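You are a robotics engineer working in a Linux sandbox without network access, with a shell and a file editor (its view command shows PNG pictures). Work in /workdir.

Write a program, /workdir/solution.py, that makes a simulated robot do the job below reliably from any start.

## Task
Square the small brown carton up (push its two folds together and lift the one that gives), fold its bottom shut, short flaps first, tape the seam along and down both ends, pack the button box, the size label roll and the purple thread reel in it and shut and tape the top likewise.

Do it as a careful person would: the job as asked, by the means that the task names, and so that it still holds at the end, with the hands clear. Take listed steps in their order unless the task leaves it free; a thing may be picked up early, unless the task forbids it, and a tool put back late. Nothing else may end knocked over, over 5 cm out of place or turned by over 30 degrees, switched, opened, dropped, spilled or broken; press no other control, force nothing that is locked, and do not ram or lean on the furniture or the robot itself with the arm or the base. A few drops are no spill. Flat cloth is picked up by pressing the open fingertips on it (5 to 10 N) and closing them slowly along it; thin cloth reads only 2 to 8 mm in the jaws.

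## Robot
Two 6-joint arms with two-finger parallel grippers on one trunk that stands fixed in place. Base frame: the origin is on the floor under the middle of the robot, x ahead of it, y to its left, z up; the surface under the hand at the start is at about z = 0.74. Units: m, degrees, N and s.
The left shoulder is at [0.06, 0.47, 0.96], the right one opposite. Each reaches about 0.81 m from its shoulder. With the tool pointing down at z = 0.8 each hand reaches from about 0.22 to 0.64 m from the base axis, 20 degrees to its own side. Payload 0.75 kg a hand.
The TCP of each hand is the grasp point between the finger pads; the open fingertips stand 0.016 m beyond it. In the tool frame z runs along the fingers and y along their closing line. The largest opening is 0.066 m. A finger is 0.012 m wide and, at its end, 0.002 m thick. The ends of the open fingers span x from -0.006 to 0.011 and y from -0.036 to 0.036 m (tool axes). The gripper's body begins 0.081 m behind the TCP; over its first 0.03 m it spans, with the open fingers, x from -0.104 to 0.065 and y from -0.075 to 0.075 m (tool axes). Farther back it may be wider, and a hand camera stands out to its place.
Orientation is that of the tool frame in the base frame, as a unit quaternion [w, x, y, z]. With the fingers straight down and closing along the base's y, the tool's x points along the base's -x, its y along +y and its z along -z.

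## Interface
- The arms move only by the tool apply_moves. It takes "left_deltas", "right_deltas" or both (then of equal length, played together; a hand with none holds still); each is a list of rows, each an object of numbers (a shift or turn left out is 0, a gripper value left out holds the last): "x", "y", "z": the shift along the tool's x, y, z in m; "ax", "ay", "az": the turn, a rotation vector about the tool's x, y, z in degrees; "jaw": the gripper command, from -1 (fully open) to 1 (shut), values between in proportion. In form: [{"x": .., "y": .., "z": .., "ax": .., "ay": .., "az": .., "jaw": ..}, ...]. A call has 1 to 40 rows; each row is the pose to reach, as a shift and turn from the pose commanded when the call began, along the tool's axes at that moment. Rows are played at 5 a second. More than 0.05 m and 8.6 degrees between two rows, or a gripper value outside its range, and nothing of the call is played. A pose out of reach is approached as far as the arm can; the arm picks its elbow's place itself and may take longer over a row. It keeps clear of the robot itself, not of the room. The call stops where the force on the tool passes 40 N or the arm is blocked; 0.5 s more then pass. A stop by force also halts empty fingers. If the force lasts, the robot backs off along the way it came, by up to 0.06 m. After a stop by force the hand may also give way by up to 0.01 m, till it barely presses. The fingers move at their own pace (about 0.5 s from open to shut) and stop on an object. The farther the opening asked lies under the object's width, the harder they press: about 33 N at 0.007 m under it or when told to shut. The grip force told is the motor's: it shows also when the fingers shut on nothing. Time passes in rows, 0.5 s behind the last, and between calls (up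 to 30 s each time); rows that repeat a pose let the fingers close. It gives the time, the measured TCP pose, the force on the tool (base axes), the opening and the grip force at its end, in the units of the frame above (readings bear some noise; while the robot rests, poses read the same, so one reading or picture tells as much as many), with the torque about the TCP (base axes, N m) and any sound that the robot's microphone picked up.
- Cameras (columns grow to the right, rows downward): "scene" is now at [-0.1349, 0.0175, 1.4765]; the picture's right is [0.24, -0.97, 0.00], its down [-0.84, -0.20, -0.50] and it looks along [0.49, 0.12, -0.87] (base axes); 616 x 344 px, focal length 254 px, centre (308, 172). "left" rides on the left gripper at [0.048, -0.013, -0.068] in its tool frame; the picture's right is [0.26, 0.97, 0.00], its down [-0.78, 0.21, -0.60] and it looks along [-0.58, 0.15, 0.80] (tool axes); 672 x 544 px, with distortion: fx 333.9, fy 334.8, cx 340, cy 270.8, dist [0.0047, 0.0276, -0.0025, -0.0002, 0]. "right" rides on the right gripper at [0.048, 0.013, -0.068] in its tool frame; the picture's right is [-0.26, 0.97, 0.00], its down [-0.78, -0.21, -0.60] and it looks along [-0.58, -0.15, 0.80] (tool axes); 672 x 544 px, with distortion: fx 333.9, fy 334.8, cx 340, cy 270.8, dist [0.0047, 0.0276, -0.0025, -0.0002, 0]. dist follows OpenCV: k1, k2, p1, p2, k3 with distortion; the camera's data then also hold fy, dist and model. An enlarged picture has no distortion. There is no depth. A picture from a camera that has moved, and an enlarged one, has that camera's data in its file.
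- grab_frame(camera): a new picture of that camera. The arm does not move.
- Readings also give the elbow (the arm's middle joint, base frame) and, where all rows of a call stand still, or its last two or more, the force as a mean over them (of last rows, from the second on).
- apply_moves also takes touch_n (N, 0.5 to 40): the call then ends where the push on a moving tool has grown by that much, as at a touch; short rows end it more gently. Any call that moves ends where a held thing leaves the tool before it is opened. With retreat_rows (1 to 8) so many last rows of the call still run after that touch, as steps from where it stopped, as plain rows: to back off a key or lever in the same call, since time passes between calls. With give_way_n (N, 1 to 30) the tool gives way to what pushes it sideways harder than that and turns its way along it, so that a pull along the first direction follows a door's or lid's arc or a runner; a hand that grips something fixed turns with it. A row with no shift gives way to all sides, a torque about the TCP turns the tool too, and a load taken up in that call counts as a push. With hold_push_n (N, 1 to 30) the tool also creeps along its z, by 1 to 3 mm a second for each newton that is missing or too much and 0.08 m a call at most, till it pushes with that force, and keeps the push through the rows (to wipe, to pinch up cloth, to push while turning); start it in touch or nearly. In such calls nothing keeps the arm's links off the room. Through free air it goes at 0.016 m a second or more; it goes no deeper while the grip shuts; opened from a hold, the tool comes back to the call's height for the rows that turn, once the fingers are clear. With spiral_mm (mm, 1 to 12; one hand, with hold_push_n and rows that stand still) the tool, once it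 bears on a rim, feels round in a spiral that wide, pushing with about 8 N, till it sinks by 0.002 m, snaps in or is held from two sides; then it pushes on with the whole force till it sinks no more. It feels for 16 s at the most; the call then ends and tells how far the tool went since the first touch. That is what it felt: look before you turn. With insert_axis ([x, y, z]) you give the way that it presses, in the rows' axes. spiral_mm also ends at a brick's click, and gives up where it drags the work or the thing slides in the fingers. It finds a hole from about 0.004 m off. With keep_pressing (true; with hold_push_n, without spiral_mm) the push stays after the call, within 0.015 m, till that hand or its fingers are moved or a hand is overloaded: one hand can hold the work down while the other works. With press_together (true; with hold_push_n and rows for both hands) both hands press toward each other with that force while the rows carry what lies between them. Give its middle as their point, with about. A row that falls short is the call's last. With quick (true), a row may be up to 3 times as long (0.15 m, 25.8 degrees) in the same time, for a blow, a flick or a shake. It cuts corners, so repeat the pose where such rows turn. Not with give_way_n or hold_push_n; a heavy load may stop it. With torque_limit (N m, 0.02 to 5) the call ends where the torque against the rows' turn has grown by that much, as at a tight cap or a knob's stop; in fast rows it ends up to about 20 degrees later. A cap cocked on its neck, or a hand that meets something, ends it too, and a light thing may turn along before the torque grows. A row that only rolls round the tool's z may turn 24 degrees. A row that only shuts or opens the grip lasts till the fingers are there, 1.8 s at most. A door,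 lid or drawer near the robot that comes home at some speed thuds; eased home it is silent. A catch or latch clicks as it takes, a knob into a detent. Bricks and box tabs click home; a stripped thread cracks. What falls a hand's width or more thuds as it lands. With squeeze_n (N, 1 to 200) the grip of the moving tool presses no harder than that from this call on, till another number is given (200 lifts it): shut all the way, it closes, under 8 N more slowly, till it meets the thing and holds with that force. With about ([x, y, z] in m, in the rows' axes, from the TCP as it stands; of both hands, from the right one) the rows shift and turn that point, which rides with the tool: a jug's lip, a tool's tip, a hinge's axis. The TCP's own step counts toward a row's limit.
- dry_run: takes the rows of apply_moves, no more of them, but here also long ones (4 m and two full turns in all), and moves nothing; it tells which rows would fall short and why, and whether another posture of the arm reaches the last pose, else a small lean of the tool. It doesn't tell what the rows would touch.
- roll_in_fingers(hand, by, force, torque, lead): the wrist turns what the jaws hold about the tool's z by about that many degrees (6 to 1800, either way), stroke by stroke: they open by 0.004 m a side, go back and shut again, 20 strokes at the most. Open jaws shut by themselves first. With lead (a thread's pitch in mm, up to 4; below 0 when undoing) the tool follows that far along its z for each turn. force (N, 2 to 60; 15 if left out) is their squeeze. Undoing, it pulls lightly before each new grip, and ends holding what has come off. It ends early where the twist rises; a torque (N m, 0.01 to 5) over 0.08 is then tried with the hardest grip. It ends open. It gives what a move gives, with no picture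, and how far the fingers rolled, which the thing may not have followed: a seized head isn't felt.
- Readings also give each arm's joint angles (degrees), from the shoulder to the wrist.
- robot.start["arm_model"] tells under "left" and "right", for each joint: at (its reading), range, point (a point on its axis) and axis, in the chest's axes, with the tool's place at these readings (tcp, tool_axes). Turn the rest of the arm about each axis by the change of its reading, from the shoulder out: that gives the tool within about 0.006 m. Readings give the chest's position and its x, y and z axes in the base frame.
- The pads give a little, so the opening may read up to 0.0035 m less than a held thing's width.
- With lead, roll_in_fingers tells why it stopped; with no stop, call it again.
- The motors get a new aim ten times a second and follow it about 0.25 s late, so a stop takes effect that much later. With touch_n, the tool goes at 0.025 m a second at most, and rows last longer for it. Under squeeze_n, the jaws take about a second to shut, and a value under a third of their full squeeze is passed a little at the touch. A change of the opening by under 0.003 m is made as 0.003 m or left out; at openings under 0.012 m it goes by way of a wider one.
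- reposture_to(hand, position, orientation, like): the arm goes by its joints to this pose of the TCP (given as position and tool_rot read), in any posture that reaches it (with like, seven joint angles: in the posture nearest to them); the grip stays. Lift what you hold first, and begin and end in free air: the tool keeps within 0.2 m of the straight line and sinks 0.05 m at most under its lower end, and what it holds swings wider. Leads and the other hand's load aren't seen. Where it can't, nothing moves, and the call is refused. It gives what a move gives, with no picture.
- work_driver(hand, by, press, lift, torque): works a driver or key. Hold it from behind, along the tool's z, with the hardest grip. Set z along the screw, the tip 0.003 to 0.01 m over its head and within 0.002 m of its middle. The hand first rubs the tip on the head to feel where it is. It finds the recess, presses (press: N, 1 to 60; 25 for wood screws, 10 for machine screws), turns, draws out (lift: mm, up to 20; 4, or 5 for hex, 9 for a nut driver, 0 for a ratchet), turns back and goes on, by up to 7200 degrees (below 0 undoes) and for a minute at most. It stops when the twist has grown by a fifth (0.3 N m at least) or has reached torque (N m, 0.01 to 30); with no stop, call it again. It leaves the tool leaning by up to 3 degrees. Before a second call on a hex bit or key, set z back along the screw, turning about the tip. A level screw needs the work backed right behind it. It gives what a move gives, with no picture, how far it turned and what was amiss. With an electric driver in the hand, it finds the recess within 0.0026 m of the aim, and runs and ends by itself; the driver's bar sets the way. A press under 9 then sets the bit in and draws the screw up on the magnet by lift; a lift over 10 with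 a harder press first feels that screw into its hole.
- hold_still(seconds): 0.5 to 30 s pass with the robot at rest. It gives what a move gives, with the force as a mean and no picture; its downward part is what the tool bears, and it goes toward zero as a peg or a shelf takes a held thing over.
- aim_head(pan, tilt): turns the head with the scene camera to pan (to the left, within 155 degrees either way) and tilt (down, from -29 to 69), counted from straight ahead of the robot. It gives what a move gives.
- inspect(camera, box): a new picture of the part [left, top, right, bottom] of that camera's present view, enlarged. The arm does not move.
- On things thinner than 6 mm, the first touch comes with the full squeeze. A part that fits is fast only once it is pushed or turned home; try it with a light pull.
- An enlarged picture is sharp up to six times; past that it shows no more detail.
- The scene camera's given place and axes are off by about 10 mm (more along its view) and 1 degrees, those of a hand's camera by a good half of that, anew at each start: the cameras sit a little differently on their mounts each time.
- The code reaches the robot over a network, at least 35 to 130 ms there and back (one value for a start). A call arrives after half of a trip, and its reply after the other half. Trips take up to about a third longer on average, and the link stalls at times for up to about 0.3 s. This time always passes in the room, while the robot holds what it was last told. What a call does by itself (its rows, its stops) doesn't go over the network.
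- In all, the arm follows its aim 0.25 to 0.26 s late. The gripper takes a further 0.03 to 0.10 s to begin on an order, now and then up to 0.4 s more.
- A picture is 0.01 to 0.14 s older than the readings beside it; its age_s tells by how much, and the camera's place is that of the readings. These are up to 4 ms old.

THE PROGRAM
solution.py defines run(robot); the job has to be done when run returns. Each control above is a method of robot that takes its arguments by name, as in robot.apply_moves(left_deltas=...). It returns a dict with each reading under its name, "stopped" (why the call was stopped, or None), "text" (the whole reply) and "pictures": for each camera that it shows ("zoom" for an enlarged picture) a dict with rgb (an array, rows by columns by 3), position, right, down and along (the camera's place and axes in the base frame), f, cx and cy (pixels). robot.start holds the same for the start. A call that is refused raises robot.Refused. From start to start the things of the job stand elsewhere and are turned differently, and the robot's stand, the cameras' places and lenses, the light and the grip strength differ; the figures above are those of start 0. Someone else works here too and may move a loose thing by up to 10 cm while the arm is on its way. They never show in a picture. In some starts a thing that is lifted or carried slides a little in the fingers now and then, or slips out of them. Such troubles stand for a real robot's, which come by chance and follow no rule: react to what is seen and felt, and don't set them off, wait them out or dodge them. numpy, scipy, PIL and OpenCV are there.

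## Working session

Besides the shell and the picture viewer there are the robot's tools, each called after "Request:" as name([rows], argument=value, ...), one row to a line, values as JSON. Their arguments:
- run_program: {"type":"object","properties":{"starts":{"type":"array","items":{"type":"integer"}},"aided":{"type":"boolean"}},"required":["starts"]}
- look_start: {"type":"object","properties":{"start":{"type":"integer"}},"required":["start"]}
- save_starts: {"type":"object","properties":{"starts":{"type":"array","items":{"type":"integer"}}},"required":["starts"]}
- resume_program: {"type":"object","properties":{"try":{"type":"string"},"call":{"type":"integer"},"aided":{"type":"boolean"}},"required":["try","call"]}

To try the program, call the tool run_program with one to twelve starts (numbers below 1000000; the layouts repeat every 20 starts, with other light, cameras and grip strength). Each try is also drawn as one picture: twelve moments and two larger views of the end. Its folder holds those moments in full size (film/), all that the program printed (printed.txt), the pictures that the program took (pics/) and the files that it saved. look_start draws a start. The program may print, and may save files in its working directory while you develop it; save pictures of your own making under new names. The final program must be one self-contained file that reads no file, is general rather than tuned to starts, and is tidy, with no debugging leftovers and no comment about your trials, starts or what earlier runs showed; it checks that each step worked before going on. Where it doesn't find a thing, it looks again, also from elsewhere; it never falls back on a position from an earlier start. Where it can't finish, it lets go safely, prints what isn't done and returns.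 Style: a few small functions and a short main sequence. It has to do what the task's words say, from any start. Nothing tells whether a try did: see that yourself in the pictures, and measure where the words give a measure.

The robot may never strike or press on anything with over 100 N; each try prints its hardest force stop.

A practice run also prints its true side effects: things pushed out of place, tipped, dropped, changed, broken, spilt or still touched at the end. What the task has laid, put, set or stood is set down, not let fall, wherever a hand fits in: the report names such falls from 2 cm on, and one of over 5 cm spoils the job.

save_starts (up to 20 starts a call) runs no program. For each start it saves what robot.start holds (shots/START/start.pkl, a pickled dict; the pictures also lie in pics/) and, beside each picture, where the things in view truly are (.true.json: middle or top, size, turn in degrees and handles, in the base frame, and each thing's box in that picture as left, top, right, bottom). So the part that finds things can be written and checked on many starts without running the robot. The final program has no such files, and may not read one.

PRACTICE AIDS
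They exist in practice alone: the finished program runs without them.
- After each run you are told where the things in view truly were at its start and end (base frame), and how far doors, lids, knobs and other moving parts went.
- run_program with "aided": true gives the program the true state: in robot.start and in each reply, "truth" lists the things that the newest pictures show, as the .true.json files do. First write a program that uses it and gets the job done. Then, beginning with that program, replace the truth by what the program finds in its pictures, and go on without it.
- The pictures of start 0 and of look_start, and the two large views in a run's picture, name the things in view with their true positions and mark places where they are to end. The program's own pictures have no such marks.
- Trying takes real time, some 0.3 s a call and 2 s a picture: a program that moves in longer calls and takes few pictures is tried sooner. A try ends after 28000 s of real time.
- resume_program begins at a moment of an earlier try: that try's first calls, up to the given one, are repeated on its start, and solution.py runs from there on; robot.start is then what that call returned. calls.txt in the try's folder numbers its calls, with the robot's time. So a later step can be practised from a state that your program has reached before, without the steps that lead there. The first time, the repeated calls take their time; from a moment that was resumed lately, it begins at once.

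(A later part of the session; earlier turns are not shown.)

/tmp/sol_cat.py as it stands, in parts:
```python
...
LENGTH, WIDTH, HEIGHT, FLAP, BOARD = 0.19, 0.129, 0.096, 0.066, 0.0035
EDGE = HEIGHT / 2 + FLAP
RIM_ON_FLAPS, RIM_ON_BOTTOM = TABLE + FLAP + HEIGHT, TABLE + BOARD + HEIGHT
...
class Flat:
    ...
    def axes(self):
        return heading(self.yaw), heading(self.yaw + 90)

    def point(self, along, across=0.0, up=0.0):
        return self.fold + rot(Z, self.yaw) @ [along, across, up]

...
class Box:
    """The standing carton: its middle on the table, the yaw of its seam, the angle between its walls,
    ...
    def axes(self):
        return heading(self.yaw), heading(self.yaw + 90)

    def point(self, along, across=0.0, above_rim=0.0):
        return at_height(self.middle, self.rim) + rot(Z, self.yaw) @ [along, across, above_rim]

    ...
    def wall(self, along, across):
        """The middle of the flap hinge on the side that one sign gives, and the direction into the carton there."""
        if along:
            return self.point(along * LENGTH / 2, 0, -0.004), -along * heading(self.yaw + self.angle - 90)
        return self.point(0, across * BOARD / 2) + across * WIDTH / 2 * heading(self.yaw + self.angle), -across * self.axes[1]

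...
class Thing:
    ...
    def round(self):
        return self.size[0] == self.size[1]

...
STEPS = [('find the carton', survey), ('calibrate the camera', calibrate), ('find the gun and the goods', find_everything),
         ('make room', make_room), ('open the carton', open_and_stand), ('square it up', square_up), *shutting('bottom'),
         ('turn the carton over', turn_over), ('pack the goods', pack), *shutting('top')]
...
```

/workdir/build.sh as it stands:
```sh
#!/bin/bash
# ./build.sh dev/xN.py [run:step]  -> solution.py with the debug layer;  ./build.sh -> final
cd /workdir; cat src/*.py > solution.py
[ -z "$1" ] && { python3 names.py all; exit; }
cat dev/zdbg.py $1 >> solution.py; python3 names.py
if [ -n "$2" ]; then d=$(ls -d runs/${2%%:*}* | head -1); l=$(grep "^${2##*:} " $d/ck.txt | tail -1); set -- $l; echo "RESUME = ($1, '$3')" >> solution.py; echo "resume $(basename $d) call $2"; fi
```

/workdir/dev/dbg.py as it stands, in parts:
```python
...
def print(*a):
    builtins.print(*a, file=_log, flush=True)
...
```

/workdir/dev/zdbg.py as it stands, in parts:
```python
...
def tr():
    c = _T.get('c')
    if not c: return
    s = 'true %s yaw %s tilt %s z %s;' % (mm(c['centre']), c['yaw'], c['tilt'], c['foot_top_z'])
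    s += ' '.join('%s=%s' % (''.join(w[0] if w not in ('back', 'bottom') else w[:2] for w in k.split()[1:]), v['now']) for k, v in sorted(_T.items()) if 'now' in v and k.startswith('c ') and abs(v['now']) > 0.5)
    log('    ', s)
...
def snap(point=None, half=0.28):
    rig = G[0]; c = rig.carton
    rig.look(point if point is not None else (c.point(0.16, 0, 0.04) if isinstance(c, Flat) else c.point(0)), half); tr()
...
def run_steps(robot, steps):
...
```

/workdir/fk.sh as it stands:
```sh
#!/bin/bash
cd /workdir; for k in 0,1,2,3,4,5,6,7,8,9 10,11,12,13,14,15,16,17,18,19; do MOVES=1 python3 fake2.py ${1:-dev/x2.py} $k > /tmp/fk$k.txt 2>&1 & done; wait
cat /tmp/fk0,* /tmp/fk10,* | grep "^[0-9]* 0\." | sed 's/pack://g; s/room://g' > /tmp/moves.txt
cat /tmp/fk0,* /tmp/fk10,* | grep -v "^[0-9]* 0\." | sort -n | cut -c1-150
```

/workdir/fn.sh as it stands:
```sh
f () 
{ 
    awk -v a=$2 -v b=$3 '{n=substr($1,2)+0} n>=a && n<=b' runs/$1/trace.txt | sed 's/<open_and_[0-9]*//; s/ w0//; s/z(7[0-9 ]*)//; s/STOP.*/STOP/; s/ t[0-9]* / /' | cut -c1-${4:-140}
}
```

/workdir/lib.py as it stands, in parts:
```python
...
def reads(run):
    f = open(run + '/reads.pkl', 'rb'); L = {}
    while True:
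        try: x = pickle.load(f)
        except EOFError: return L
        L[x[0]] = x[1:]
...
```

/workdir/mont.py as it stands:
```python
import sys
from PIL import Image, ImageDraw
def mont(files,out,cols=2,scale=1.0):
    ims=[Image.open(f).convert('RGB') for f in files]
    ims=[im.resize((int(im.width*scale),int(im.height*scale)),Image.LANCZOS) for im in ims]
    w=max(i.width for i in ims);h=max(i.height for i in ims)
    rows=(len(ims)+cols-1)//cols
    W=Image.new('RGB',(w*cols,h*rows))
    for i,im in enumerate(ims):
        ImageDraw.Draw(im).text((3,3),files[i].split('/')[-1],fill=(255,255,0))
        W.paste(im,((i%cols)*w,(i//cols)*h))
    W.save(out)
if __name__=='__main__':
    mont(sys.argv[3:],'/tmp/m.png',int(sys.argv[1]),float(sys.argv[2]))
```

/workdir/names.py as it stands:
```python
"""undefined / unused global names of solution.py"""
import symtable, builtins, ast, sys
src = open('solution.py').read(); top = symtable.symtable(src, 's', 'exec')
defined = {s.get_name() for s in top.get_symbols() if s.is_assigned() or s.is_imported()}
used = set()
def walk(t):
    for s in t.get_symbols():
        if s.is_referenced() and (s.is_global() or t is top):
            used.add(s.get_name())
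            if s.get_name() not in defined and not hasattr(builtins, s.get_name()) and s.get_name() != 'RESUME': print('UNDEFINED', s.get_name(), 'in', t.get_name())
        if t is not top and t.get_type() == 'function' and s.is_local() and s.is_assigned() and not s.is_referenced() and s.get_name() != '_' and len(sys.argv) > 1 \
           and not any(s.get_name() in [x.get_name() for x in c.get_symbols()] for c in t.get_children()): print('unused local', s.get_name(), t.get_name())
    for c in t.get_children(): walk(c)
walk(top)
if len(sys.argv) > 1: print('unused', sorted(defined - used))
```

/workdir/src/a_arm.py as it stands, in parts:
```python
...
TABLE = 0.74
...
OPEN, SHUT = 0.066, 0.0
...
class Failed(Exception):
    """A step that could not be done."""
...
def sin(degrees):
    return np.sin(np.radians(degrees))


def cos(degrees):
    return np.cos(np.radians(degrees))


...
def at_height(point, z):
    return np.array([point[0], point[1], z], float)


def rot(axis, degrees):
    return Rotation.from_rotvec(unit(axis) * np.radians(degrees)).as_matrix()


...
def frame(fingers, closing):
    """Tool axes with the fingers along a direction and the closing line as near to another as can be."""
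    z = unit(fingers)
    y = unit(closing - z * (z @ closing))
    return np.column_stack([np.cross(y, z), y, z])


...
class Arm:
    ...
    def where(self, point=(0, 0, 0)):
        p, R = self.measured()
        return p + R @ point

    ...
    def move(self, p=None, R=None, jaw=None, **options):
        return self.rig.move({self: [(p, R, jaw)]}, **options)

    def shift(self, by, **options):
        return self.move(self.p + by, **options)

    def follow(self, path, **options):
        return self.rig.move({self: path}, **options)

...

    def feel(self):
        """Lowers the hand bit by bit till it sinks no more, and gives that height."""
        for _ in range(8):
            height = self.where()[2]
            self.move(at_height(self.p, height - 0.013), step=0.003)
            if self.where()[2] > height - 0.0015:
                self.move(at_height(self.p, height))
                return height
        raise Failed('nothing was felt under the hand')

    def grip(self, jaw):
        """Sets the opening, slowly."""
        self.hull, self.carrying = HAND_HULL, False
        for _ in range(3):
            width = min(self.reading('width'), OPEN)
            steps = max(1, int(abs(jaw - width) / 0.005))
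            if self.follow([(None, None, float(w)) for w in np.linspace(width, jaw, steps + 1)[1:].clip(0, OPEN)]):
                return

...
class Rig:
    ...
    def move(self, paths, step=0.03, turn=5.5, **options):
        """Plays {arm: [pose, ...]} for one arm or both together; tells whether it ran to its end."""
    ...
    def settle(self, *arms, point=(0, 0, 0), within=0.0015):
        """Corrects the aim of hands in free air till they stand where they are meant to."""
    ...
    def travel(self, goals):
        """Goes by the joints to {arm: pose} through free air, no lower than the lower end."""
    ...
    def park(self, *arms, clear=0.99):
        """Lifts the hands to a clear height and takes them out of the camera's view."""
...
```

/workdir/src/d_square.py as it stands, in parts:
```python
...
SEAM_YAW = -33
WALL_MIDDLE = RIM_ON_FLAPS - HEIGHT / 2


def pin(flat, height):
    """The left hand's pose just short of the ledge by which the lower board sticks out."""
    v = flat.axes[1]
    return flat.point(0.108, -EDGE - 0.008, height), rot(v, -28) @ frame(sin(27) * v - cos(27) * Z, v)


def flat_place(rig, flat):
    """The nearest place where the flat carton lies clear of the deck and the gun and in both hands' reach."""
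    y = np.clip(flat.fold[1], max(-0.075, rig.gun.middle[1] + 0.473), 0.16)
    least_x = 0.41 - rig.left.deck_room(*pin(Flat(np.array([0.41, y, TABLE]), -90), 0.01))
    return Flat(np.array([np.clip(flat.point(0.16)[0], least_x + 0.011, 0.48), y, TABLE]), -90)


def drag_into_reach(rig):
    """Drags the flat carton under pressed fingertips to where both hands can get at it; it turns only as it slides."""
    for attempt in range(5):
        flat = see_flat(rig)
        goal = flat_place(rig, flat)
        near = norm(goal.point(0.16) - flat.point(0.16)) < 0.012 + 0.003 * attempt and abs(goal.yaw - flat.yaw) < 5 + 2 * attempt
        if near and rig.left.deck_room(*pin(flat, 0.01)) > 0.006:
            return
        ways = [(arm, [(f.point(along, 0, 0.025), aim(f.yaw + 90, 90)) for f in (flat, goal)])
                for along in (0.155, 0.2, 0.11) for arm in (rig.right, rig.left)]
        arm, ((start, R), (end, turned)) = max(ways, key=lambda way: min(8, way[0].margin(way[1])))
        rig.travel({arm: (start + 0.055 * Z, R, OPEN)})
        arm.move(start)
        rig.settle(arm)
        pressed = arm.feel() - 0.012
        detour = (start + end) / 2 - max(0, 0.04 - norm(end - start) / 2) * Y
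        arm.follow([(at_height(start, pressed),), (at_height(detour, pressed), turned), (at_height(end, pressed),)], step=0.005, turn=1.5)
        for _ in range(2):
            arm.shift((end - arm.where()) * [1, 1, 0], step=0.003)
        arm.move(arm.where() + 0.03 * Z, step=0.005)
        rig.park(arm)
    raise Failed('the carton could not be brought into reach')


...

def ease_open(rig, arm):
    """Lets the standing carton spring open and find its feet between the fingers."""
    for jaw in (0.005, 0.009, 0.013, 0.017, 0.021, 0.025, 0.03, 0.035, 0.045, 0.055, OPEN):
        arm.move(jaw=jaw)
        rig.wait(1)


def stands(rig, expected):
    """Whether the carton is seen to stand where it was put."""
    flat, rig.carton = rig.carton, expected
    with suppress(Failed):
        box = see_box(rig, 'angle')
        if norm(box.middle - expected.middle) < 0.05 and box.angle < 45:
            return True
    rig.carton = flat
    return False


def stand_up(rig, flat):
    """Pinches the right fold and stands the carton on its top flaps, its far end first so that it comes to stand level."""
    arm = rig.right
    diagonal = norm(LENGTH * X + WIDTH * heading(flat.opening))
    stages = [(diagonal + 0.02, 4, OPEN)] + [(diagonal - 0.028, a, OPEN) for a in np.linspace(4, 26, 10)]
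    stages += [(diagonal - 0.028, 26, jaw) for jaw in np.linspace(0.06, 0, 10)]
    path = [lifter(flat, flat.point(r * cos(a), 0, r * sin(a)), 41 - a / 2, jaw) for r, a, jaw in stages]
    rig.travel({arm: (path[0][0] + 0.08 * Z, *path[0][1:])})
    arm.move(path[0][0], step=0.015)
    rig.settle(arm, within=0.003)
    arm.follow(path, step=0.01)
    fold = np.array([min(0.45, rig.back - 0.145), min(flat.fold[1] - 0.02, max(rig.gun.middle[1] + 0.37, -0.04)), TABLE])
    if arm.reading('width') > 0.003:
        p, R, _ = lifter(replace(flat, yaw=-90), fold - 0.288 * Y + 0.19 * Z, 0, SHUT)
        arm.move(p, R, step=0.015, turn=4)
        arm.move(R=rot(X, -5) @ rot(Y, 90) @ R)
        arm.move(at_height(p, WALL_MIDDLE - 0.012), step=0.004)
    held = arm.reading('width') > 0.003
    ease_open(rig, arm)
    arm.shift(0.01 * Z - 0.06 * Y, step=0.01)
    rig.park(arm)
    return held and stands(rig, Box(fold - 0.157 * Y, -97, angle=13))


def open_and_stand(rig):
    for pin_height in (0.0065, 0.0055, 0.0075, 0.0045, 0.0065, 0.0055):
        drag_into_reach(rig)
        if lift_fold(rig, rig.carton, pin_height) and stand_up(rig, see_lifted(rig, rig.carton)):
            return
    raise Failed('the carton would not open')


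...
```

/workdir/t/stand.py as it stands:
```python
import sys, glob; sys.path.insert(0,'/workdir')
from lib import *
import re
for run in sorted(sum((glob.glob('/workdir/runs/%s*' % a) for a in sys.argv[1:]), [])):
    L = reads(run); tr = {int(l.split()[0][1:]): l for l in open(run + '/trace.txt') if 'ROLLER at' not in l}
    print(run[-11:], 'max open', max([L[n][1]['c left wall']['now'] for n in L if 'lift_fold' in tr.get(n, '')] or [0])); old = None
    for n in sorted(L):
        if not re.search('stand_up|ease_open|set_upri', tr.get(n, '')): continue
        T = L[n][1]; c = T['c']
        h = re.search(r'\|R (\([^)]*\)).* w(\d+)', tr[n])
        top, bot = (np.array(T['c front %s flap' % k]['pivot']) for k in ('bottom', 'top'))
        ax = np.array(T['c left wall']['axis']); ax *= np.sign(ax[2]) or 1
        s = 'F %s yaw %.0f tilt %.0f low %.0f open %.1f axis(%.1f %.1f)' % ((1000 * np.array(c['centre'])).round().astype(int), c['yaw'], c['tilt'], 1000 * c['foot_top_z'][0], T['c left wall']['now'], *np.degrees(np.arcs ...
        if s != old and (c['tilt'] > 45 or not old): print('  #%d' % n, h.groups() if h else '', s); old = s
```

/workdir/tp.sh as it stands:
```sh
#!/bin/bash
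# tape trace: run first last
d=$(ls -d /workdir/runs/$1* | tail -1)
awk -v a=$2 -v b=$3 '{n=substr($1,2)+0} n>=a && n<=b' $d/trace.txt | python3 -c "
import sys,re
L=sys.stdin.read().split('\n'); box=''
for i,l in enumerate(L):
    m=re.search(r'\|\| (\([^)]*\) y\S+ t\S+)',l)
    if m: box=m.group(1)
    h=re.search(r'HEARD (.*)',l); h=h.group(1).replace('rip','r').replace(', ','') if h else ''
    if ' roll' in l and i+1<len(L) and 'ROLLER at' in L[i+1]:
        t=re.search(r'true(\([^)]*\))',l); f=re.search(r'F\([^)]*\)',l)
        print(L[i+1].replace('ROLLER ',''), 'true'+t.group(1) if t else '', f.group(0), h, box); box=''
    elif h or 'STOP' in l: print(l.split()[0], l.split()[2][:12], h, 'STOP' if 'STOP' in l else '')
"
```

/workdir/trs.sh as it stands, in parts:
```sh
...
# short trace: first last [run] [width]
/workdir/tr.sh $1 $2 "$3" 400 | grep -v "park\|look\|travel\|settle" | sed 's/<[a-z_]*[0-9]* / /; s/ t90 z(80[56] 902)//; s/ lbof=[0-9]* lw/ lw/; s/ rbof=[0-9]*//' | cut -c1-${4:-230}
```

```bash
cd /workdir && python3 - <<'E'
import re
p='src/a_arm.py'; s=open(p).read()
a=s.index('    def feel(self):'); b=s.index('    def grip(self, jaw):')
s=s[:a]+'''    def feel(self):
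        """Lowers the hand bit by bit till it sinks no more, and gives that height."""
        heights = []
        for step in [0.007] + 15 * [0.0035]:
            self.shift(-step * Z, step=0.004)
            heights.append(self.where()[2])
            if len(heights) > 2 and heights[-3] - heights[-1] < 0.0015:
                self.move(at_height(self.p, heights[-1]))
                return heights[-1]
        raise Failed('nothing was felt under the hand')

'''+s[b:]
open(p,'w').write(s)
p='src/d_square.py'; s=open(p).read()
a=s.index('def ease_open'); b=s.index('def stands')
s=s[:a]+s[b:]
a=s.index('def stand_up'); b=s.index('def open_and_stand')
s=s[:a]+'''def tipping_path(flat):
    """The right hand's way under the upper long flap and up with it, while the jaws close."""
    (u, v), slant = flat.axes, np.interp(flat.fold[1], [0.05, 0.16], [5, 20])
    level, height = frame(cos(slant) * v - sin(slant) * u, -Z), WIDTH * sin(flat.opening) + 1.5 * BOARD
    steep, R = (rot(u, -pitch) @ level for pitch in (52, 38))
    lower_tip = flat.point(0.165, -EDGE - 0.008, height - 0.022)
    path = [(lower_tip - OPEN / 2 * steep[:, 1] + up * Z, steep, OPEN) for up in (0.09, 0.03, 0)]
    for tilt, jaw in zip(np.linspace(0, 38, 12), np.linspace(OPEN, SHUT, 12)):
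        path.append((flat.point(0.165, EDGE) + rot(u, -tilt) @ (height * Z - (2 * EDGE - PINCH_DEPTH) * v), R, jaw))
    return path


def stand_up(rig, flat):
    """Takes the opened carton by its upper long flap and stands it on its top flaps."""
    arm, path = rig.right, tipping_path(flat)
    fold = np.array([min(0.45, rig.back - 0.145), min(flat.fold[1] - 0.02, max(rig.gun.middle[1] + 0.37, -0.04)), TABLE])
    box = Box(fold - 0.157 * Y, -97, flat.opening)
    p = box.wall(0, 1)[0] - 0.052 * box.axes[0] + (FLAP - PINCH_DEPTH) * Z
    R = rot(Z, box.yaw - flat.yaw) @ rot(flat.axes[0], -52) @ path[-1][1]
    rig.travel({arm: path[0]})
    arm.move(*path[1], step=0.015)
    rig.settle(arm, within=0.003)
    arm.follow(path[2:], step=0.007)
    arm.grip(SHUT)
    arm.follow([(arm.p + 0.045 * Z,), (p + 0.025 * Z, R)], step=0.012, turn=4)
    rig.settle(arm, within=0.003)
    arm.move(p - 0.002 * Z, step=0.003)
    arm.grip(0.04)
    arm.shift(-0.06 * R[:, 2], step=0.01)
    rig.park(arm)
    return stands(rig, box)


'''+s[b:]
s=s.replace("WALL_MIDDLE = RIM_ON_FLAPS - HEIGHT / 2\n","WALL_MIDDLE = RIM_ON_FLAPS - HEIGHT / 2\nPINCH_DEPTH = 0.036\n")
s=s.replace("least_x + 0.011, 0.48","least_x + 0.009, 0.48").replace("*pin(flat, 0.01)) > 0.006","*pin(flat, 0.01)) > 0.004 - 0.003 * attempt")
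s=s.replace("pressed = arm.feel() - 0.012","pressed = arm.feel() - 0.012 - 0.003 * attempt")
open(p,'w').write(s)
E
cat > dev/x4.py <<'E'
def look(rig):
    snap(half=0.22)
TEST = [s for _, s in STEPS[:6]] + [look]
def run(robot): run_steps(robot, TEST)
E
./fk.sh dev/x4.py; ./build.sh dev/x4.py 087_start47:4
```

```text
park                 L reach          -5 lay 13 @L reach | lays 13 lines L reach
t=169
t=171
4open_and_stand      L button box      1 lay 19 @935 | lays 17,19 lines 935,937,941
4open_and_stand      L button box    -16 lay 1 @937 | lays 1,4,5,6,7,9 lines 934,935,937,941
4open_and_stand      L q2              2 lay 12 @935 | lays 12,13 lines 935,937,941
4open_and_stand      L reach          -9 lay 13 @937 | lays 12,13 lines 935,937
4open_and_stand      L table           2 lay 7 @935 | lays 0,1,2,3,4,5,6,7,8,9 lines 935,937
4open_and_stand      L table           3 lay 11 @935 | lays 10,11,12,13,14,15,16,17,18,19 lines 935,937
resume 087_start47 call 34
```

Request:
resume_program(try="087_start47", call=34, aided=true)

```text
start 47: the program ran to its end; ended at 214 s after 72 calls; force stops 0; side effects: none; picture: runs/088_start47/film.png
truly, at the start (base frame, m): small brown carton middle [0.427, 0.035, 0.742], turned -90.0 degrees; button box middle [0.323, 0.178, 0.756], turned 143.0 degrees; small brown carton inside top [0.385, 0.035, 0.808], turned -90.0 degrees; size label roll middle [0.447, 0.23, 0.755], turned -90.0 degrees; purple thread reel middle [0.593, 0.256, 0.769], turned 13.0 degrees; green thumb knob middle [0.399, 0.36, 0.757], turned -90.0 degrees; blue thumb knob middle [0.451, 0.36, 0.757], turned -90.0 degrees; tension spring middle [0.399, 0.41, 0.757], turned -90.0 degrees; tension spring middle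 [0.451, 0.41, 0.757], turned -90.0 degrees; yellow thumb knob middle [0.503, 0.36, 0.757], turned -90.0 degrees; spring peg board middle [0.477, 0.385, 0.747], turned -90.0 degrees; tension spring middle [0.503, 0.41, 0.757], turned -90.0 degrees; red thumb knob middle [0.555, 0.36, 0.757], turned -90.0 degrees; small brown carton back bottom flap middle [0.346, -0.095, 0.75], turned to 0.0 degrees (shut 90.0, open 0.0); tension spring middle [0.555, 0.41, 0.757], turned -90.0 degrees; small brown carton back wall middle [0.427, -0.095, 0.75], turned to 178.0 degrees (shut 90.0, open 0.0)
truly, at the end (base frame, m): small brown carton middle [0.382, -0.029, 0.854], turned -132.0 degrees; button box middle [0.323, 0.178, 0.756], turned 143.0 degrees; small brown carton inside top [0.431, -0.074, 0.896], turned -132.0 degrees; size label roll middle [0.447, 0.23, 0.755], turned -90.0 degrees; purple thread reel middle [0.593, 0.256, 0.769], turned 13.0 degrees; green thumb knob middle [0.399, 0.36, 0.757], turned -90.0 degrees; tension spring middle [0.399, 0.41, 0.757], turned -90.0 degrees; blue thumb knob middle [0.451, 0.36, 0.757], turned -90.0 degrees; tension spring middle [0.451, 0.41, 0.757], turned -90.0 degrees; yellow t-shirt middle [0.486, -0.557, 0.763], its own corners (two of the hem, then the upper outer ends) [[0.397, -0.577, 0.742], [0.467, -0.636, 0.755], [0.541, -0.645, 0.751], [0.451, -0.456, 0.741]], the middle of its top edge [0.593, -0.59, 0.754], 24% lying open; spring peg board middle [0.477, 0.385, 0.747], turned -90.0 degrees; yellow thumb knob middle [0.503, 0.36, 0.757], turned -90.0 degrees; tension spring middle [0.503, 0.41, 0.757], turned -90.0 degrees; eyelet bar middle [0.412, 0.59, 0.75], turned -88.0 degrees; red thumb knob middle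 [0.555, 0.36, 0.757], turned -90.0 degrees; small brown carton front bottom flap middle [0.382, -0.029, 0.935], turned to -0.1 degrees (shut 90.0, open 0.0)
truly, parts that move: small brown carton back bottom flap turns from 90 (shut) to 0 (open) degrees: 0 at the start, -3.8 to 0.1 on the way, -0.1 at the end; small brown carton back wall turns from 90 (shut) to 0 (open) degrees: 178 at the start, 46.4 to 178 on the way, 84 at the end; small brown carton left bottom flap turns from 90 (shut) to 0 (open) degrees: 0 at the start, 0 to 0 on the way, 0 at the end; small brown carton front bottom flap turns from 90 (shut) to 0 (open) degrees: 0 at the start, -0.8 to 0 on the way, -0.1 at the end; small brown carton left wall turns from 90 (shut) to 0 (open) degrees: 2 at the start, 2 to 133.6 on the way, 96 at the end; small brown carton left top flap turns from 90 (shut) to 0 (open) degrees: 0 at the start, -0.4 to 0 on the way, -0.4 at the end; small brown carton front top flap turns from 90 (shut) to 0 (open) degrees: 0 at the start, 0 to 1.6 on the way, 0.1 at the end; small brown carton back top flap turns from 90 (shut) to 0 (open) degrees: 0 at the start, -0.3 to 0.8 on the way, 0.8 at the end
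```

```bash
cd /workdir && cat runs/088_start47/log.txt | cut -c1-150; python3 t/stand.py 088 | cut -c1-130; . ./fn.sh; f 088_start47 1 72 150 | grep -v "travel\|look" | head -60
```

```text
== 4 open_and_stand #34 t=47
    Flat (427 32) yaw -90.2 err (0 -3) -0.2
    opened 48 tilt 1 (451 22 742) y-91 t0 z(740 744) lw=48 rbof=6
    Flat (453 19) yaw -92.2 err (2 -3) -1.2
    opened 18 tilt 0 (447 32 742) y-92 t0 z(740 744) lw=17
    Flat (448 29) yaw -92.3 err (1 -3) -0.3
    box #86 (442 -126) yaw -99.8 angle 18.3 flaps [0. 0.] err (1 -3) 0.2 true angle 19.8
     true (428 -59 854) yaw -100.0 tilt 90 z [0.806, 0.902];baw=160.2 ftf=1.4 lw=19.8 rbof=1.2 rw=19.8
== 5 square_up #86 t=139
    box #87 (443 -126) yaw -99.9 angle 18.5 flaps [0. 0.] err (2 -3) 0.1 true angle 19.8
    box #104 (435 -71) yaw -131.6 angle 96.0 flaps [0. 0.] err (0 -3) 0.4 true angle 96.0
     true (382 -29 854) yaw -132.0 tilt 90 z [0.806, 0.902];batf=0.8 baw=84.0 lw=96.0 rbof=1.2 rtf=-1.4 rw=96.0
== 6 look #104 t=212
     true (382 -29 854) yaw -132.0 tilt 90 z [0.806, 0.902];batf=0.8 baw=84.0 lw=96.0 rbof=1.2 rtf=-1.4 rw=96.0
     true (382 -29 854) yaw -132.0 tilt 90 z [0.806, 0.902];batf=0.8 baw=84.0 lw=96.0 rbof=1.2 rtf=-1.4 rw=96.0
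== end #105 t=212
088_start47 max open 47.6
  #70 ('(415 -136 895)', '66') F [447  32 742] yaw -92 tilt 0 low 740 open 17.2 axis(-90.0 1.7)
  #78 ('(469 -138 956)', '2') F [430 -56 865] yaw -100 tilt 90 low 816 open 18.8 axis(0.0 -0.6)
  #79 ('(467 -138 956)', '2') F [428 -56 865] yaw -100 tilt 91 low 816 open 18.8 axis(0.6 -0.6)
  #80 ('(467 -141 956)', '2') F [427 -59 865] yaw -99 tilt 91 low 816 open 18.8 axis(0.6 -0.6)
  #81 ('(473 -141 946)', '2') F [433 -60 855] yaw -100 tilt 92 low 807 open 18.8 axis(1.7 0.0)
  #82 ('(469 -144 929)', '40') F [428 -59 854] yaw -100 tilt 90 low 806 open 19.8 axis(0.0 0.0)
#37 lift_fold926 |L (305 24 753) e(0 4 -7) F(0 0 3) |R (355 -182 782) e(-2 -3 -4) F(3 -1 4) w66
#38 settle332<lift_fold927 |L (305 22 757) e(-1 2 -3) F(0 0 -5) |R (356 -180 786) e(0 -1 0) F(-2 -2 -6) w66
#39 settle332<lift_fold927 |L (305 19 759) e(-1 -1 -1) F(-1 2 -5)
#40 feel236<lift_fold928 |R (356 -180 778) e(0 -1 -1) F(-4 -3 4) w66
#41 feel236<lift_fold928 |R (356 -180 774) e(0 -1 -1) F(-4 -3 6) w66
#42 feel236<lift_fold928 |R (356 -179 771) e(-1 0 -1) F(-4 -3 6) w66
#43 feel236<lift_fold928 |R (356 -179 767) e(-1 0 -1) F(-4 -3 6) w66
#44 feel236<lift_fold928 |R (357 -179 765) e(0 0 0) F(-5 -5 8) w66
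#45 feel236<lift_fold928 |R (357 -179 765) e(1 0 4) F(-6 -9 18) w65
#46 feel236<lift_fold928 |R (357 -179 765) e(1 0 7) F(-11 -14 25) w64
#47 feel239<lift_fold928 |R (357 -179 765) e(0 0 1) F(5 0 -5) w66
#48 feel236<lift_fold929 |L (305 19 754) e(-1 -1 1) F(-3 6 6)
#49 feel236<lift_fold929 |L (305 19 750) e(-1 -1 1) F(-2 6 6)
#50 feel236<lift_fold929 |L (305 18 749) e(-1 -1 3) F(-2 5 7)
#51 feel236<lift_fold929 |L (305 17 749) e(0 -3 7) F(-4 9 10)
#52 feel239<lift_fold929 |L (303 20 749) e(-2 0 0) F(4 -7 -7)
#53 lift_fold930 |L (303 19 771) e(0 -1 0) F(4 -7 -8)
#54 creep229<lift_fold931 |L (303 19 766) e(0 -1 1) F(-3 6 5)
#55 creep229<lift_fold931 |L (304 19 760) e(-2 -1 0) F(-3 6 6)
#56 creep229<lift_fold931 |L (308 20 757) e(0 0 0) F(-3 5 5)
#57 creep229<lift_fold931 |L (311 20 756) e(0 0 0) F(-3 5 6)
#58 creep229<lift_fold931 |L (314 20 755) e(-1 0 -1) F(-4 7 4) || (428 35 742) y-90 t0  
#59 creep229<lift_fold931 |L (318 20 753) e(-1 0 -1) F(-3 6 6) || (432 35 742) y-91 t0  
#60 lift_fold932 |L (331 8 752) e(4 -12 22) F(-8 11 22) || (446 24 742) y-92 t0  
#61 lift_fold933 |R (364 -166 765) e(7 -9 0) F(-6 -12 11) w66 || (446 24 742) y-92 t0  lw=5
#62 lift_fold934 |L (337 4 752) e(-2 -15 21) F(-12 13 22) |R (360 -125 842) e(4 -7 -5) F(0 -4 -8) w66 || (451 22 742) y-91 t0  lw=48
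#64 lift_fold936 |R (354 -153 786) e(-3 0 -3) F(-2 0 5) w66 || (452 21 742) y-91 t0  lw=19
#65 lift_fold937 |R (354 -202 803) e(-2 1 0) F(6 3 -7) w66
#66 lift_fold938 |L (312 20 860) e(2 0 -1) F(0 1 -6) || (447 32 742) y-92 t0  lw=17
#67 park349<lift_fold939 |L (312 18 999) e(3 -2 -2) F(1 0 -6) |R (355 -203 942) e(-2 0 -2) F(0 1 -7) w66
#72 stand_up974 |R (347 -41 803) e(-2 -4 -9) F(2 3 3) w66
```

```bash
cd /workdir
cat > t/over2.py <<'E'
import sys, glob; sys.path.insert(0,'/workdir')
from lib import *
for run in sorted(sum((glob.glob('/workdir/runs/%s*' % a) for a in sys.argv[1:]), [])):
    L = reads(run); tr = {int(l.split()[0][1:]): l for l in open(run + '/trace.txt') if 'ROLLER at' not in l}
    ns = [n for n in sorted(L) if 'overbend' in tr.get(n, '')]
    if not ns: continue
    a = lambda n: L[n][1]['c left wall']['now']
    later = [(w, next((a(n) for n in sorted(L) if n > ns[-1] and w in tr.get(n, '')), 0)) for w in ('see_box', 'bend_flap', 'fold_long', 'take_gun', 'turn_over')]
    print(run[-11:], 'start %.0f' % a(ns[0]), 'seq', [round(a(n)) for n in ns if 'push' in tr[n] or 'wait' in tr[n]], ' '.join('%s %.1f' % k for k in later))
E
python3 t/over2.py 079 082 087 088; . ./fn.sh; f 088_start47 87 104 170
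```

```text
/079_start0 start 12 seq [16, 112, 130, 130, 131, 131, 132, 95] see_box 94.8 bend_flap 87.7 fold_long 87.0 take_gun 87.0 turn_over 87.0
079_start12 start 12 seq [15, 112, 130, 132, 132, 132, 133, 95] see_box 95.1 bend_flap 88.8 fold_long 87.0 take_gun 87.1 turn_over 87.0
079_start17 start 12 seq [14, 111, 130, 131, 131, 131, 132, 95] see_box 94.7 bend_flap 87.2 fold_long 87.4 take_gun 87.0 turn_over 0.0
/079_start3 start 12 seq [13, 109, 128, 130, 131, 131, 132, 94] see_box 94.2 bend_flap 87.8 fold_long 87.0 take_gun 87.0 turn_over 87.0
082_start21 start 12 seq [14, 111, 128, 130, 130, 130, 132, 94] see_box 93.9 bend_flap 87.3 fold_long 87.0 take_gun 88.0 turn_over 88.0
082_start27 start 12 seq [12, 12, 12, 12, 12, 12, 12, 12, 12, 12, 12, 12, 12, 12, 12, 12, 12, 12, 12, 12, 12, 12, 12, 12, 12, 12, 12, 12, 12, 12, 12, 12] see_box 0.0 bend_flap 0.0 fold_long 0.0 take_gun 0.0 turn_over 0.0
082_start33 start 12 seq [14, 111, 129, 131, 131, 131, 132, 94] see_box 94.5 bend_flap 85.2 fold_long 87.0 take_gun 87.0 turn_over 0.0
087_start44 start 12 seq [14, 110, 129, 131, 131, 131, 133, 95] see_box 95.1 bend_flap 87.9 fold_long 87.0 take_gun 88.1 turn_over 88.0
087_start45 start 12 seq [14, 111, 130, 132, 132, 132, 133, 95] see_box 95.3 bend_flap 88.6 fold_long 87.3 take_gun 88.5 turn_over 88.5
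087_start48 start 12 seq [14, 112, 130, 132, 132, 132, 134, 96] see_box 95.6 bend_flap 88.5 fold_long 87.0 take_gun 87.4 turn_over 87.4
087_start53 start 12 seq [15, 112, 131, 131, 131, 131, 133, 95] see_box 95.0 bend_flap 88.0 fold_long 87.0 take_gun 88.0 turn_over 0.0
088_start47 start 20 seq [20, 114, 130, 132, 132, 132, 134, 96] see_box 96.0 bend_flap 0.0 fold_long 0.0 take_gun 0.0 turn_over 0.0
#87 look390<see_box838
#88 travel344<overbend1009 |L (527 218 1076) e(-1 2 -11) F(-7 6 0) |R (435 -349 1018) e(-2 -2 -6) F(1 -1 4) w0
#89 travel344<overbend1009 |L (472 55 963) e(-2 3 -11) F(-7 5 2) |R (459 -305 965) e(-2 -3 -7) F(1 -1 4) w0
#90 overbend1011<square_up1029 |L (470 55 836) e(-4 4 -7) F(-2 4 3) |R (457 -303 837) e(-3 -1 -4) F(3 0 3) w0
#91 settle332<overbend1012 |L (473 55 838) e(-1 3 -6) F(0 1 -7) |R (460 -303 840) e(-1 -1 -1) F(-3 -1 -6) w0
#92 settle332<overbend1012 |L (473 51 843) e(0 -1 -1) F(-1 2 -8) |R (461 -303 841) e(0 -1 0) F(-3 -1 -7) w0
#93 push1002<overbend1013 |L (477 29 844) e(4 2 0) F(-5 10 3) |R (464 -282 839) e(2 -5 -2) F(-6 -5 4) w0 || (429 -61 854) y-100 t90 z(806 902) lw=20
#94 push1002<overbend1014 |L (479 11 843) e(7 4 0) F(-7 10 4) |R (468 -171 837) e(3 -6 -4) F(-6 -7 4) w0 || (383 -56 854) y-134 t90 z(806 902) lw=114
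#95 push1002<overbend1014 |L (481 8 843) e(9 6 0) F(-5 11 3) |R (467 -138 836) e(1 -5 -6) F(-8 -9 6) w0 || (380 -54 854) y-139 t90 z(806 902) lw=130
#96 push1002<overbend1016 |L (483 7 843) e(11 8 0) F(-5 11 4) |R (466 -135 835) e(0 -4 -6) F(-8 -9 4) w0 || (380 -52 854) y-141 t90 z(806 902) lw=132
#97 push1002<overbend1016 |L (483 7 843) e(11 8 -1) F(-5 10 4) |R (466 -135 835) e(0 -4 -6) F(-6 -8 3) w0 || (380 -53 854) y-141 t90 z(806 902) lw=132
#98 push1002<overbend1016 |L (483 7 843) e(11 8 0) F(-3 8 3) |R (466 -135 835) e(0 -4 -6) F(-8 -9 4) w0 || (380 -52 854) y-141 t90 z(806 902) lw=132
#99 wait301<overbend1017 || (381 -51 854) y-142 t90 z(806 903) lw=134
#100 push1002<overbend1019 |L (476 66 844) e(1 -3 0) F(6 -7 -6) |R (464 -200 840) e(0 1 -2) F(6 4 -7) w0 || (382 -29 854) y-132 t90 z(806 902) lw=96
#101 park349<overbend1020 |L (477 66 984) e(3 -3 0) F(-1 -2 -4) |R (464 -203 978) e(1 -2 -3) F(-1 0 -5) w0
#102 travel344<park350 |L (399 388 1066) e(-3 0 -3) F(6 -5 2) |R (372 -440 1054) e(-4 1 -3) F(1 1 -5) w0
#103 travel344<park350 |L (268 362 1060) e(-2 2 0) F(4 -4 3) |R (268 -539 1060) e(-2 1 0) F(-1 1 -6) w0
#104 look390<see_box838
```

```bash
cd /workdir && sed -n '/== 8/,$p' runs/087_start53/log.txt | cut -c1-190 | head -50; a=$(grep '== 8' runs/087_start53/log.txt | sed 's/.*#//; s/ .*//'); ./tp.sh 087_start53 $a 600 | cut -c1-130 | head -60
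```

```text
== 8 tape #309 t=739
    the tape gun (335 -601) 10 err (20 0)
    GRIP ('(18 0 0)', array([  0. , -10.3,   0. ]))
    box #324 (366 -162) yaw -30.3 angle 87.5 flaps [45. 50.] err (10 2) 0.7 true angle 88.0
    box #330 (356 -183) yaw -28.9 angle 87.5 flaps [90 90] err (9 4) 0.1 true angle 88.6
    TAPE ran True
  #361 heard snap
    the tape gun (375 -600) 13 err (20 0)
    the tape gun (336 -601) 12 err (20 -1)
    box #385 (262 -41) yaw -85.7 angle 87.5 flaps [90 90] err (6 2) 0.3 true angle 87.4
    TAPE shows False
    GRIP None
    the tape gun (337 -603) 11 err (20 0)
    GRIP ('(15 0 0)', array([0. , 0.1, 0. ]))
    box #425 (262 -41) yaw -85.6 angle 87.5 flaps [90. 95.] err (6 2) 0.4 true angle 87.4
    box #431 (264 -42) yaw -86.2 angle 87.5 flaps [90 90] err (5 1) -0.2 true angle 87.3
    box #441 (266 -40) yaw -87.1 angle 87.5 flaps [90 90] err (6 1) -0.1 true angle 87.0
    box #452 (267 -34) yaw -87.0 angle 87.5 flaps [90 90] err (6 2) 1.0 true angle 87.0
    TAPE ran False
    the tape gun (367 -600) 12 err (19 0)
    the tape gun (335 -599) 12 err (19 0)
    GRIP None
    the tape gun (345 -603) 12 err (19 0)
    GRIP None
    the tape gun (345 -607) 13 err (20 0)
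    GRIP None
    the tape gun (346 -602) 12 err (19 0)
FAILED Failed('the tape would not hold') tape:1357 < run_steps:1636
     true (350 -31 854) yaw 83.0 tilt 90 z [0.806, 0.902];babof=14.2 batf=3.3 baw=92.4 fbof=49.0 ftf=1.3 lbof=88.3 ltf=-1.4 lw=87.6 rbof=86.0 rw=87.6
#331 at(126 -3 -67) cmd(130 -55) true(125 -1 -71) F(1 0 0)  (380 -130 854) y151 t90
#334 at(103 4 -57) cmd(88 -55) true(110 5 -63) F(15 0 -5)  
#335 at(97 3 -52) cmd(80 -49) true(111 5 -61) F(15 0 -6)  
#336 at(94 2 -48) cmd(74 -45) true(109 4 -58) F(16 0 -5)  
#337 at(93 1 -33) cmd(71 -30) true(110 2 -43) F(7 -3 -11) r 
#338 at(93 1 -13) cmd(70 -8) true(112 3 -22) F(7 -3 -10) r 
#339 at(87 -2 29) cmd(68 32) true(101 0 21) F(17 1 -2) r (380 -131 854) y151 t90
#340 at(87 10 16) cmd(68 -2) true(98 4 10) F(5 -2 12)  (380 -131 853) y151 t90
#341 at(39 -1 8) cmd(-5 0) true(108 25 0) F(18 -4 2)  (373 -145 853) y143 t91
#344 at(-13 0 2) cmd(-20 0) true(113 -34 -13) F(10 6 -2)  (335 -44 856) y138 t90
#352 at(-84 8 11) cmd(-115 5) true(106 -29 1) F(6 -6 -8)  (335 -38 854) y123 t90
#355 at(-96 48 2) cmd(-88 -48) true(84 -12 11) F(-3 12 29)  (337 -37 854) y115 t90
#356 at(-141 1 62) cmd(-150 60) true(87 -48 51) F(2 1 -9)  (341 -37 854) y102 t90
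#361 put_gun_b123 snap 
#432 at(135 0 -64) cmd(130 -55) true(138 15 -71) F(1 -1 1)  (326 -42 854) y94 t92
#435 at(98 11 -60) cmd(88 -55) true(112 28 -70) F(-1 -13 -4)  (326 -41 855) y93 t93
#436 at(86 10 -54) cmd(75 -49) true(111 26 -68) F(-1 -13 -7)  (325 -41 855) y93 t93
#437 at(83 13 -54) cmd(65 -45) true(112 27 -67) F(-2 -16 -8)  
#438 at(83 12 -39) cmd(65 -30) true(111 28 -52) F(1 -6 -12)  
#439 at(82 13 -17) cmd(65 -8) true(111 27 -30) F(2 -6 -12)  (325 -40 855) y93 t93
#440 at(133 -166 52) cmd(135 50) true(144 -153 41) F(4 -5 -7)  (327 -41 854) y93 t92
#442 at(128 7 -54) cmd(130 -55) true(132 19 -64) F(0 0 1)  
#446 at(102 10 -63) cmd(88 -55) true(114 25 -75) F(0 -13 -4)  (326 -40 855) y93 t93
#447 at(90 10 -58) cmd(75 -49) true(111 24 -73) F(-2 -13 -7)  
#448 at(84 12 -57) cmd(63 -45) true(114 25 -74) F(-1 -16 -7)  (326 -39 855) y93 t93
#449 at(80 11 -42) cmd(61 -30) true(111 25 -57) F(2 -5 -12)  (326 -35 855) y92 t93
#450 at(80 11 -23) cmd(61 -8) true(113 25 -39) F(2 -4 -12)  
#451 at(135 -169 49) cmd(135 50) true(149 -153 36) F(3 -5 -8)  (328 -36 854) y92 t92
#453 at(131 5 -58) cmd(130 -55) true(131 21 -74) F(1 0 0)  
#456 at(101 9 -60) cmd(88 -55) true(113 26 -79) F(-2 -12 -5)  (327 -36 854) y92 t93
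#457 at(88 11 -57) cmd(70 -49) true(112 27 -79) F(-2 -14 -7)  (326 -35 855) y92 t93
#458 at(79 13 -54) cmd(57 -45) true(113 27 -77) F(-1 -17 -6)  (327 -28 854) y92 t93
#459 at(79 14 -41) cmd(57 -30) true(112 29 -63) F(1 -7 -12)  
#460 at(79 14 -19) cmd(57 -8) true(113 29 -41) F(1 -5 -13)  
#461 at(134 -167 52) cmd(135 50) true(152 -151 32) F(3 -6 -7)  (327 -28 854) y92 t93
```

```bash
cd /workdir && . ./fn.sh; f 087_start53 322 362 230 | grep -v "ROLLER at" | sed 's/<tape_[a-z_]*[0-9]*//; s/ROLLER.*true/T/; s/lbof=[0-9]* //; s/r[bt]o*f=[-0-9]*//g; s/ltf=[-0-9]*//' | cut -c1-175; ls runs/087_start53/pics | grep png | tr '\n' ' '
```

```text
#322 see_grip1203<take_gun1224 |R (403 -361 1037) e(-4 0 -11) F(-2 0 -2) w22 T(117 -146 -30)
#323 look389<see_grip1204
#324 look389<see_box837
#325 travel343<hold_down1269 |L (373 -38 965) e(-5 4 -7) F(-7 8 1) w66
#326 hold_down1270 |L (355 -68 963) e(-6 4 -9) F(-7 10 -1) w66
#327 settle331<hold_down1271 |L (360 -72 970) e(0 0 -2) F(-7 11 0) w66
#328 hold_down1272 |L (324 -135 969) e(1 1 -3) F(-6 14 -1) w66
#329 hold_down1273 |L (321 -152 937) e(-2 -16 64) F(-3 5 27) w66 || (380 -129 854) y151 t90 z(806 902) babof=58 batf=12 fbof=56 ftf=-7 lw=89 
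#330 look389<see_box837
#331 roll1283 |R (530 -261 983) e(-3 -3 -14) F(1 0 0) w22 T(125 -1 -71) || (380 -130 854) y151 t90 z(805 902) babof=58 batf=12 fbof=56 ftf=-7 lw=89 
#332 settle331 |R (536 -257 991) e(3 1 -6) F(-10 -3 -5) w22 T(127 5 -62)
#333 settle331 |R (538 -255 994) e(5 3 -2) F(-12 -2 -6) w22 T(129 8 -60)
#334 roll1283 |R (510 -243 995) e(13 -5 -2) F(15 0 -5) w23 T(110 5 -63)
#335 roll1283 |R (503 -241 1000) e(14 -6 -2) F(15 0 -6) w23 T(111 5 -61)
#336 roll1283 |R (499 -240 1004) e(15 -9 -2) F(16 0 -5) w23 T(109 4 -58)
#337 roll1283 |R (498 -239 1019) e(16 -10 -2) F(7 -3 -11) w23 T(110 2 -43) HEARD rip
#338 roll1283 |R (497 -239 1040) e(17 -10 -4) F(7 -3 -10) w23 T(112 3 -22) HEARD rip
#339 roll1283 |R (485 -231 1085) e(17 -7 -3) F(17 1 -2) w23 T(101 0 21) || (380 -131 854) y151 t90 z(805 902) babof=58 batf=13 fbof=56 ftf=-7 lw=89  HEARD rip
#340 roll1283 |R (485 -226 1073) e(17 -2 20) F(5 -2 12) w23 T(98 4 10) || (380 -131 853) y151 t90 z(805 902) babof=58 batf=12 fbof=56 ftf=-7 lw=89 
#341 roll1283 |R (433 -208 1067) e(30 -19 11) F(18 -4 2) w35 T(108 25 0) || (373 -145 853) y143 t91 z(805 901) babof=60 batf=17 fbof=59 ftf=-9 lw=90 
#342 let_up1277 |L (321 -136 932) e(-1 0 0) F(-2 5 -5) w66 || (331 -83 855) y139 t90 z(807 903) babof=52 batf=3 fbof=53 lw=92 
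#343 let_up1278 |L (367 -57 968) e(1 1 -4) F(0 0 -5) w66 || (338 -49 854) y139 t90 z(806 902) babof=51 batf=3 fbof=49 lw=89 
#344 roll1283 |R (359 -158 1065) e(9 1 1) F(10 6 -2) w23 T(113 -34 -13) || (335 -44 856) y138 t90 z(806 907) babof=51 batf=3 fbof=49 lw=90 
#345 travel343<hold_down1269 |L (449 -108 961) e(-3 3 -11) F(-13 13 -1) || (335 -44 856) y138 t90 z(806 907) babof=51 batf=4 fbof=49 lw=90 
#346 hold_down1270 |L (429 -140 914) e(-7 1 -13) F(-13 14 3)
#347 settle331<hold_down1271 |L (437 -140 924) e(1 1 -3) F(-15 15 2)
#348 settle331<hold_down1271 |L (437 -140 925) e(1 1 -2) F(0 1 -1)
#349 settle331<hold_down1271 |L (436 -141 928) e(1 0 1) F(-4 5 -2)
#350 hold_down1272 |L (406 -195 928) e(2 3 1) F(-12 18 2) || (334 -44 856) y138 t90 z(806 907) babof=51 batf=4 fbof=50 lw=90 
#351 hold_down1273 |L (410 -202 918) e(6 -3 45) F(6 -4 20) || (335 -45 854) y137 t90 z(806 902) babof=48 batf=5 fbof=56 lw=90 
#352 roll1283 |R (305 -121 1074) e(23 -8 6) F(6 -6 -8) w28 T(106 -29 1) || (335 -38 854) y123 t90 z(806 902) babof=30 batf=6 fbof=80 lw=93 
#353 roll1283 |R (212 -61 1051) e(19 -1 3) F(5 -8 -4) w24 T(86 -29 12) || (337 -38 854) y116 t90 z(806 902) babof=20 batf=4 fbof=82 lw=90 
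#354 roll1283 |R (205 -48 1035) e(-2 20 37) F(-4 9 24) w23 T(80 -11 9) || (337 -37 854) y115 t90 z(806 902) babof=21 batf=2 fbof=84 ftf=5 lw=90 
#355 roll1283 |R (207 -44 1031) e(-1 24 47) F(-3 12 29) w24 T(84 -12 11) || (337 -37 854) y115 t90 z(806 902) babof=23 batf=2 fbof=84 ftf=5 lw=90 
#356 roll1283 |R (208 -73 1119) e(10 3 0) F(2 1 -9) w23 T(87 -48 51) || (341 -37 854) y102 t90 z(806 902) batf=4 fbof=85 lw=87 
#357 let_up1277 |L (401 -200 928) e(-4 -2 -4) F(8 -10 -6) || (322 -41 856) y94 t94 z(806 906) babof=13 batf=4 fbof=53 lw=87 
#358 let_up1278 |L (452 -119 967) e(4 0 -5) F(0 2 -6)
#359 park348 |L (452 -119 968) e(4 0 -4) F(-1 0 -6)
#360 travel343<park349 |L (267 361 1066) e(-3 1 6) F(6 -2 3) || (322 -40 856) y94 t94 z(806 906) babof=13 batf=4 fbof=53 lw=87 
#361 put_gun_b1230<tape1353 |R (427 -553 1125) e(6 7 0) F(-4 6 -8) w22 T(549 158 40) || (323 -41 855) y94 t93 z(806 905) babof=13 batf=4 fbof=53 lw=87  HEARD snap
#362 travel343<put_gun_b1231 |R (471 -566 1032) e(-4 0 -11) F(0 -1 -1) w22 T(384 180 21)
000_left.png 000_right.png 000_scene.png 007_scene.png 008_zoom.png 009_zoom.png 013_zoom.png 015_zoom.png 018_zoom.png 020_zoom.png 023_zoom.png 025_zoom.png 028_zoom.png 033_scene.png 034_zoom.png 035_zoom.png 036_zoom.png 037_zoom.png 038_zoom.png 039_zoom.png 040_zoom.png 041_zoom.png 048_zoom.png 071_zoom.png 072_zoom.png 079_zoom.png 100_zoom.png 101_zoom.png 117_zoom.png 134_zoom.png 150_zoom.png 179_zoom.png 187_zoom.png 226_zoom.png 227_zoom.png 249_zoom.png 250_zoom.png 264_zoom.png 265_zoom.png 287_zoom.png 313_zoom.png 326_zoom.png 327_zoom.png 339_zoom.png 355_zoom.png 356_zoom.png 361_zoom.png 370_zoom.png 371_zoom.png 377_zoom.png 422_zoom.png 434_zoom.png 435_zoom.png 436_zoom.png 442_zoom.png 450_zoom.png 463_zoom.png 468_zoom.png 477_zoom.png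 478_zoom.png 484_zoom.png 494_zoom.png 506_zoom.png 533_zoom.png 545_zoom.png 551_zoom.png 559_zoom.png 572_zoom.png 577_zoom.png 585_zoom.png 598_zoom.png 603_zoom.png 611_zoom.png 624_zoom.png 
```

```bash
cd /workdir && grep -n "inspect" runs/087_start53/calls.txt | awk 'NR>=29 && NR<=36' | cut -c1-100; python3 mont.py 3 0.8 runs/087_start53/pics/{422,434,435,436,442,468}_zoom.png
```

```text
192:192 353.2 s inspect
193:193 353.9 s inspect
212:212 423.7 s inspect
213:213 424.5 s inspect
225:225 456.0 s inspect
226:226 456.9 s inspect
246:246 528.6 s inspect
270:270 603.5 s inspect
```

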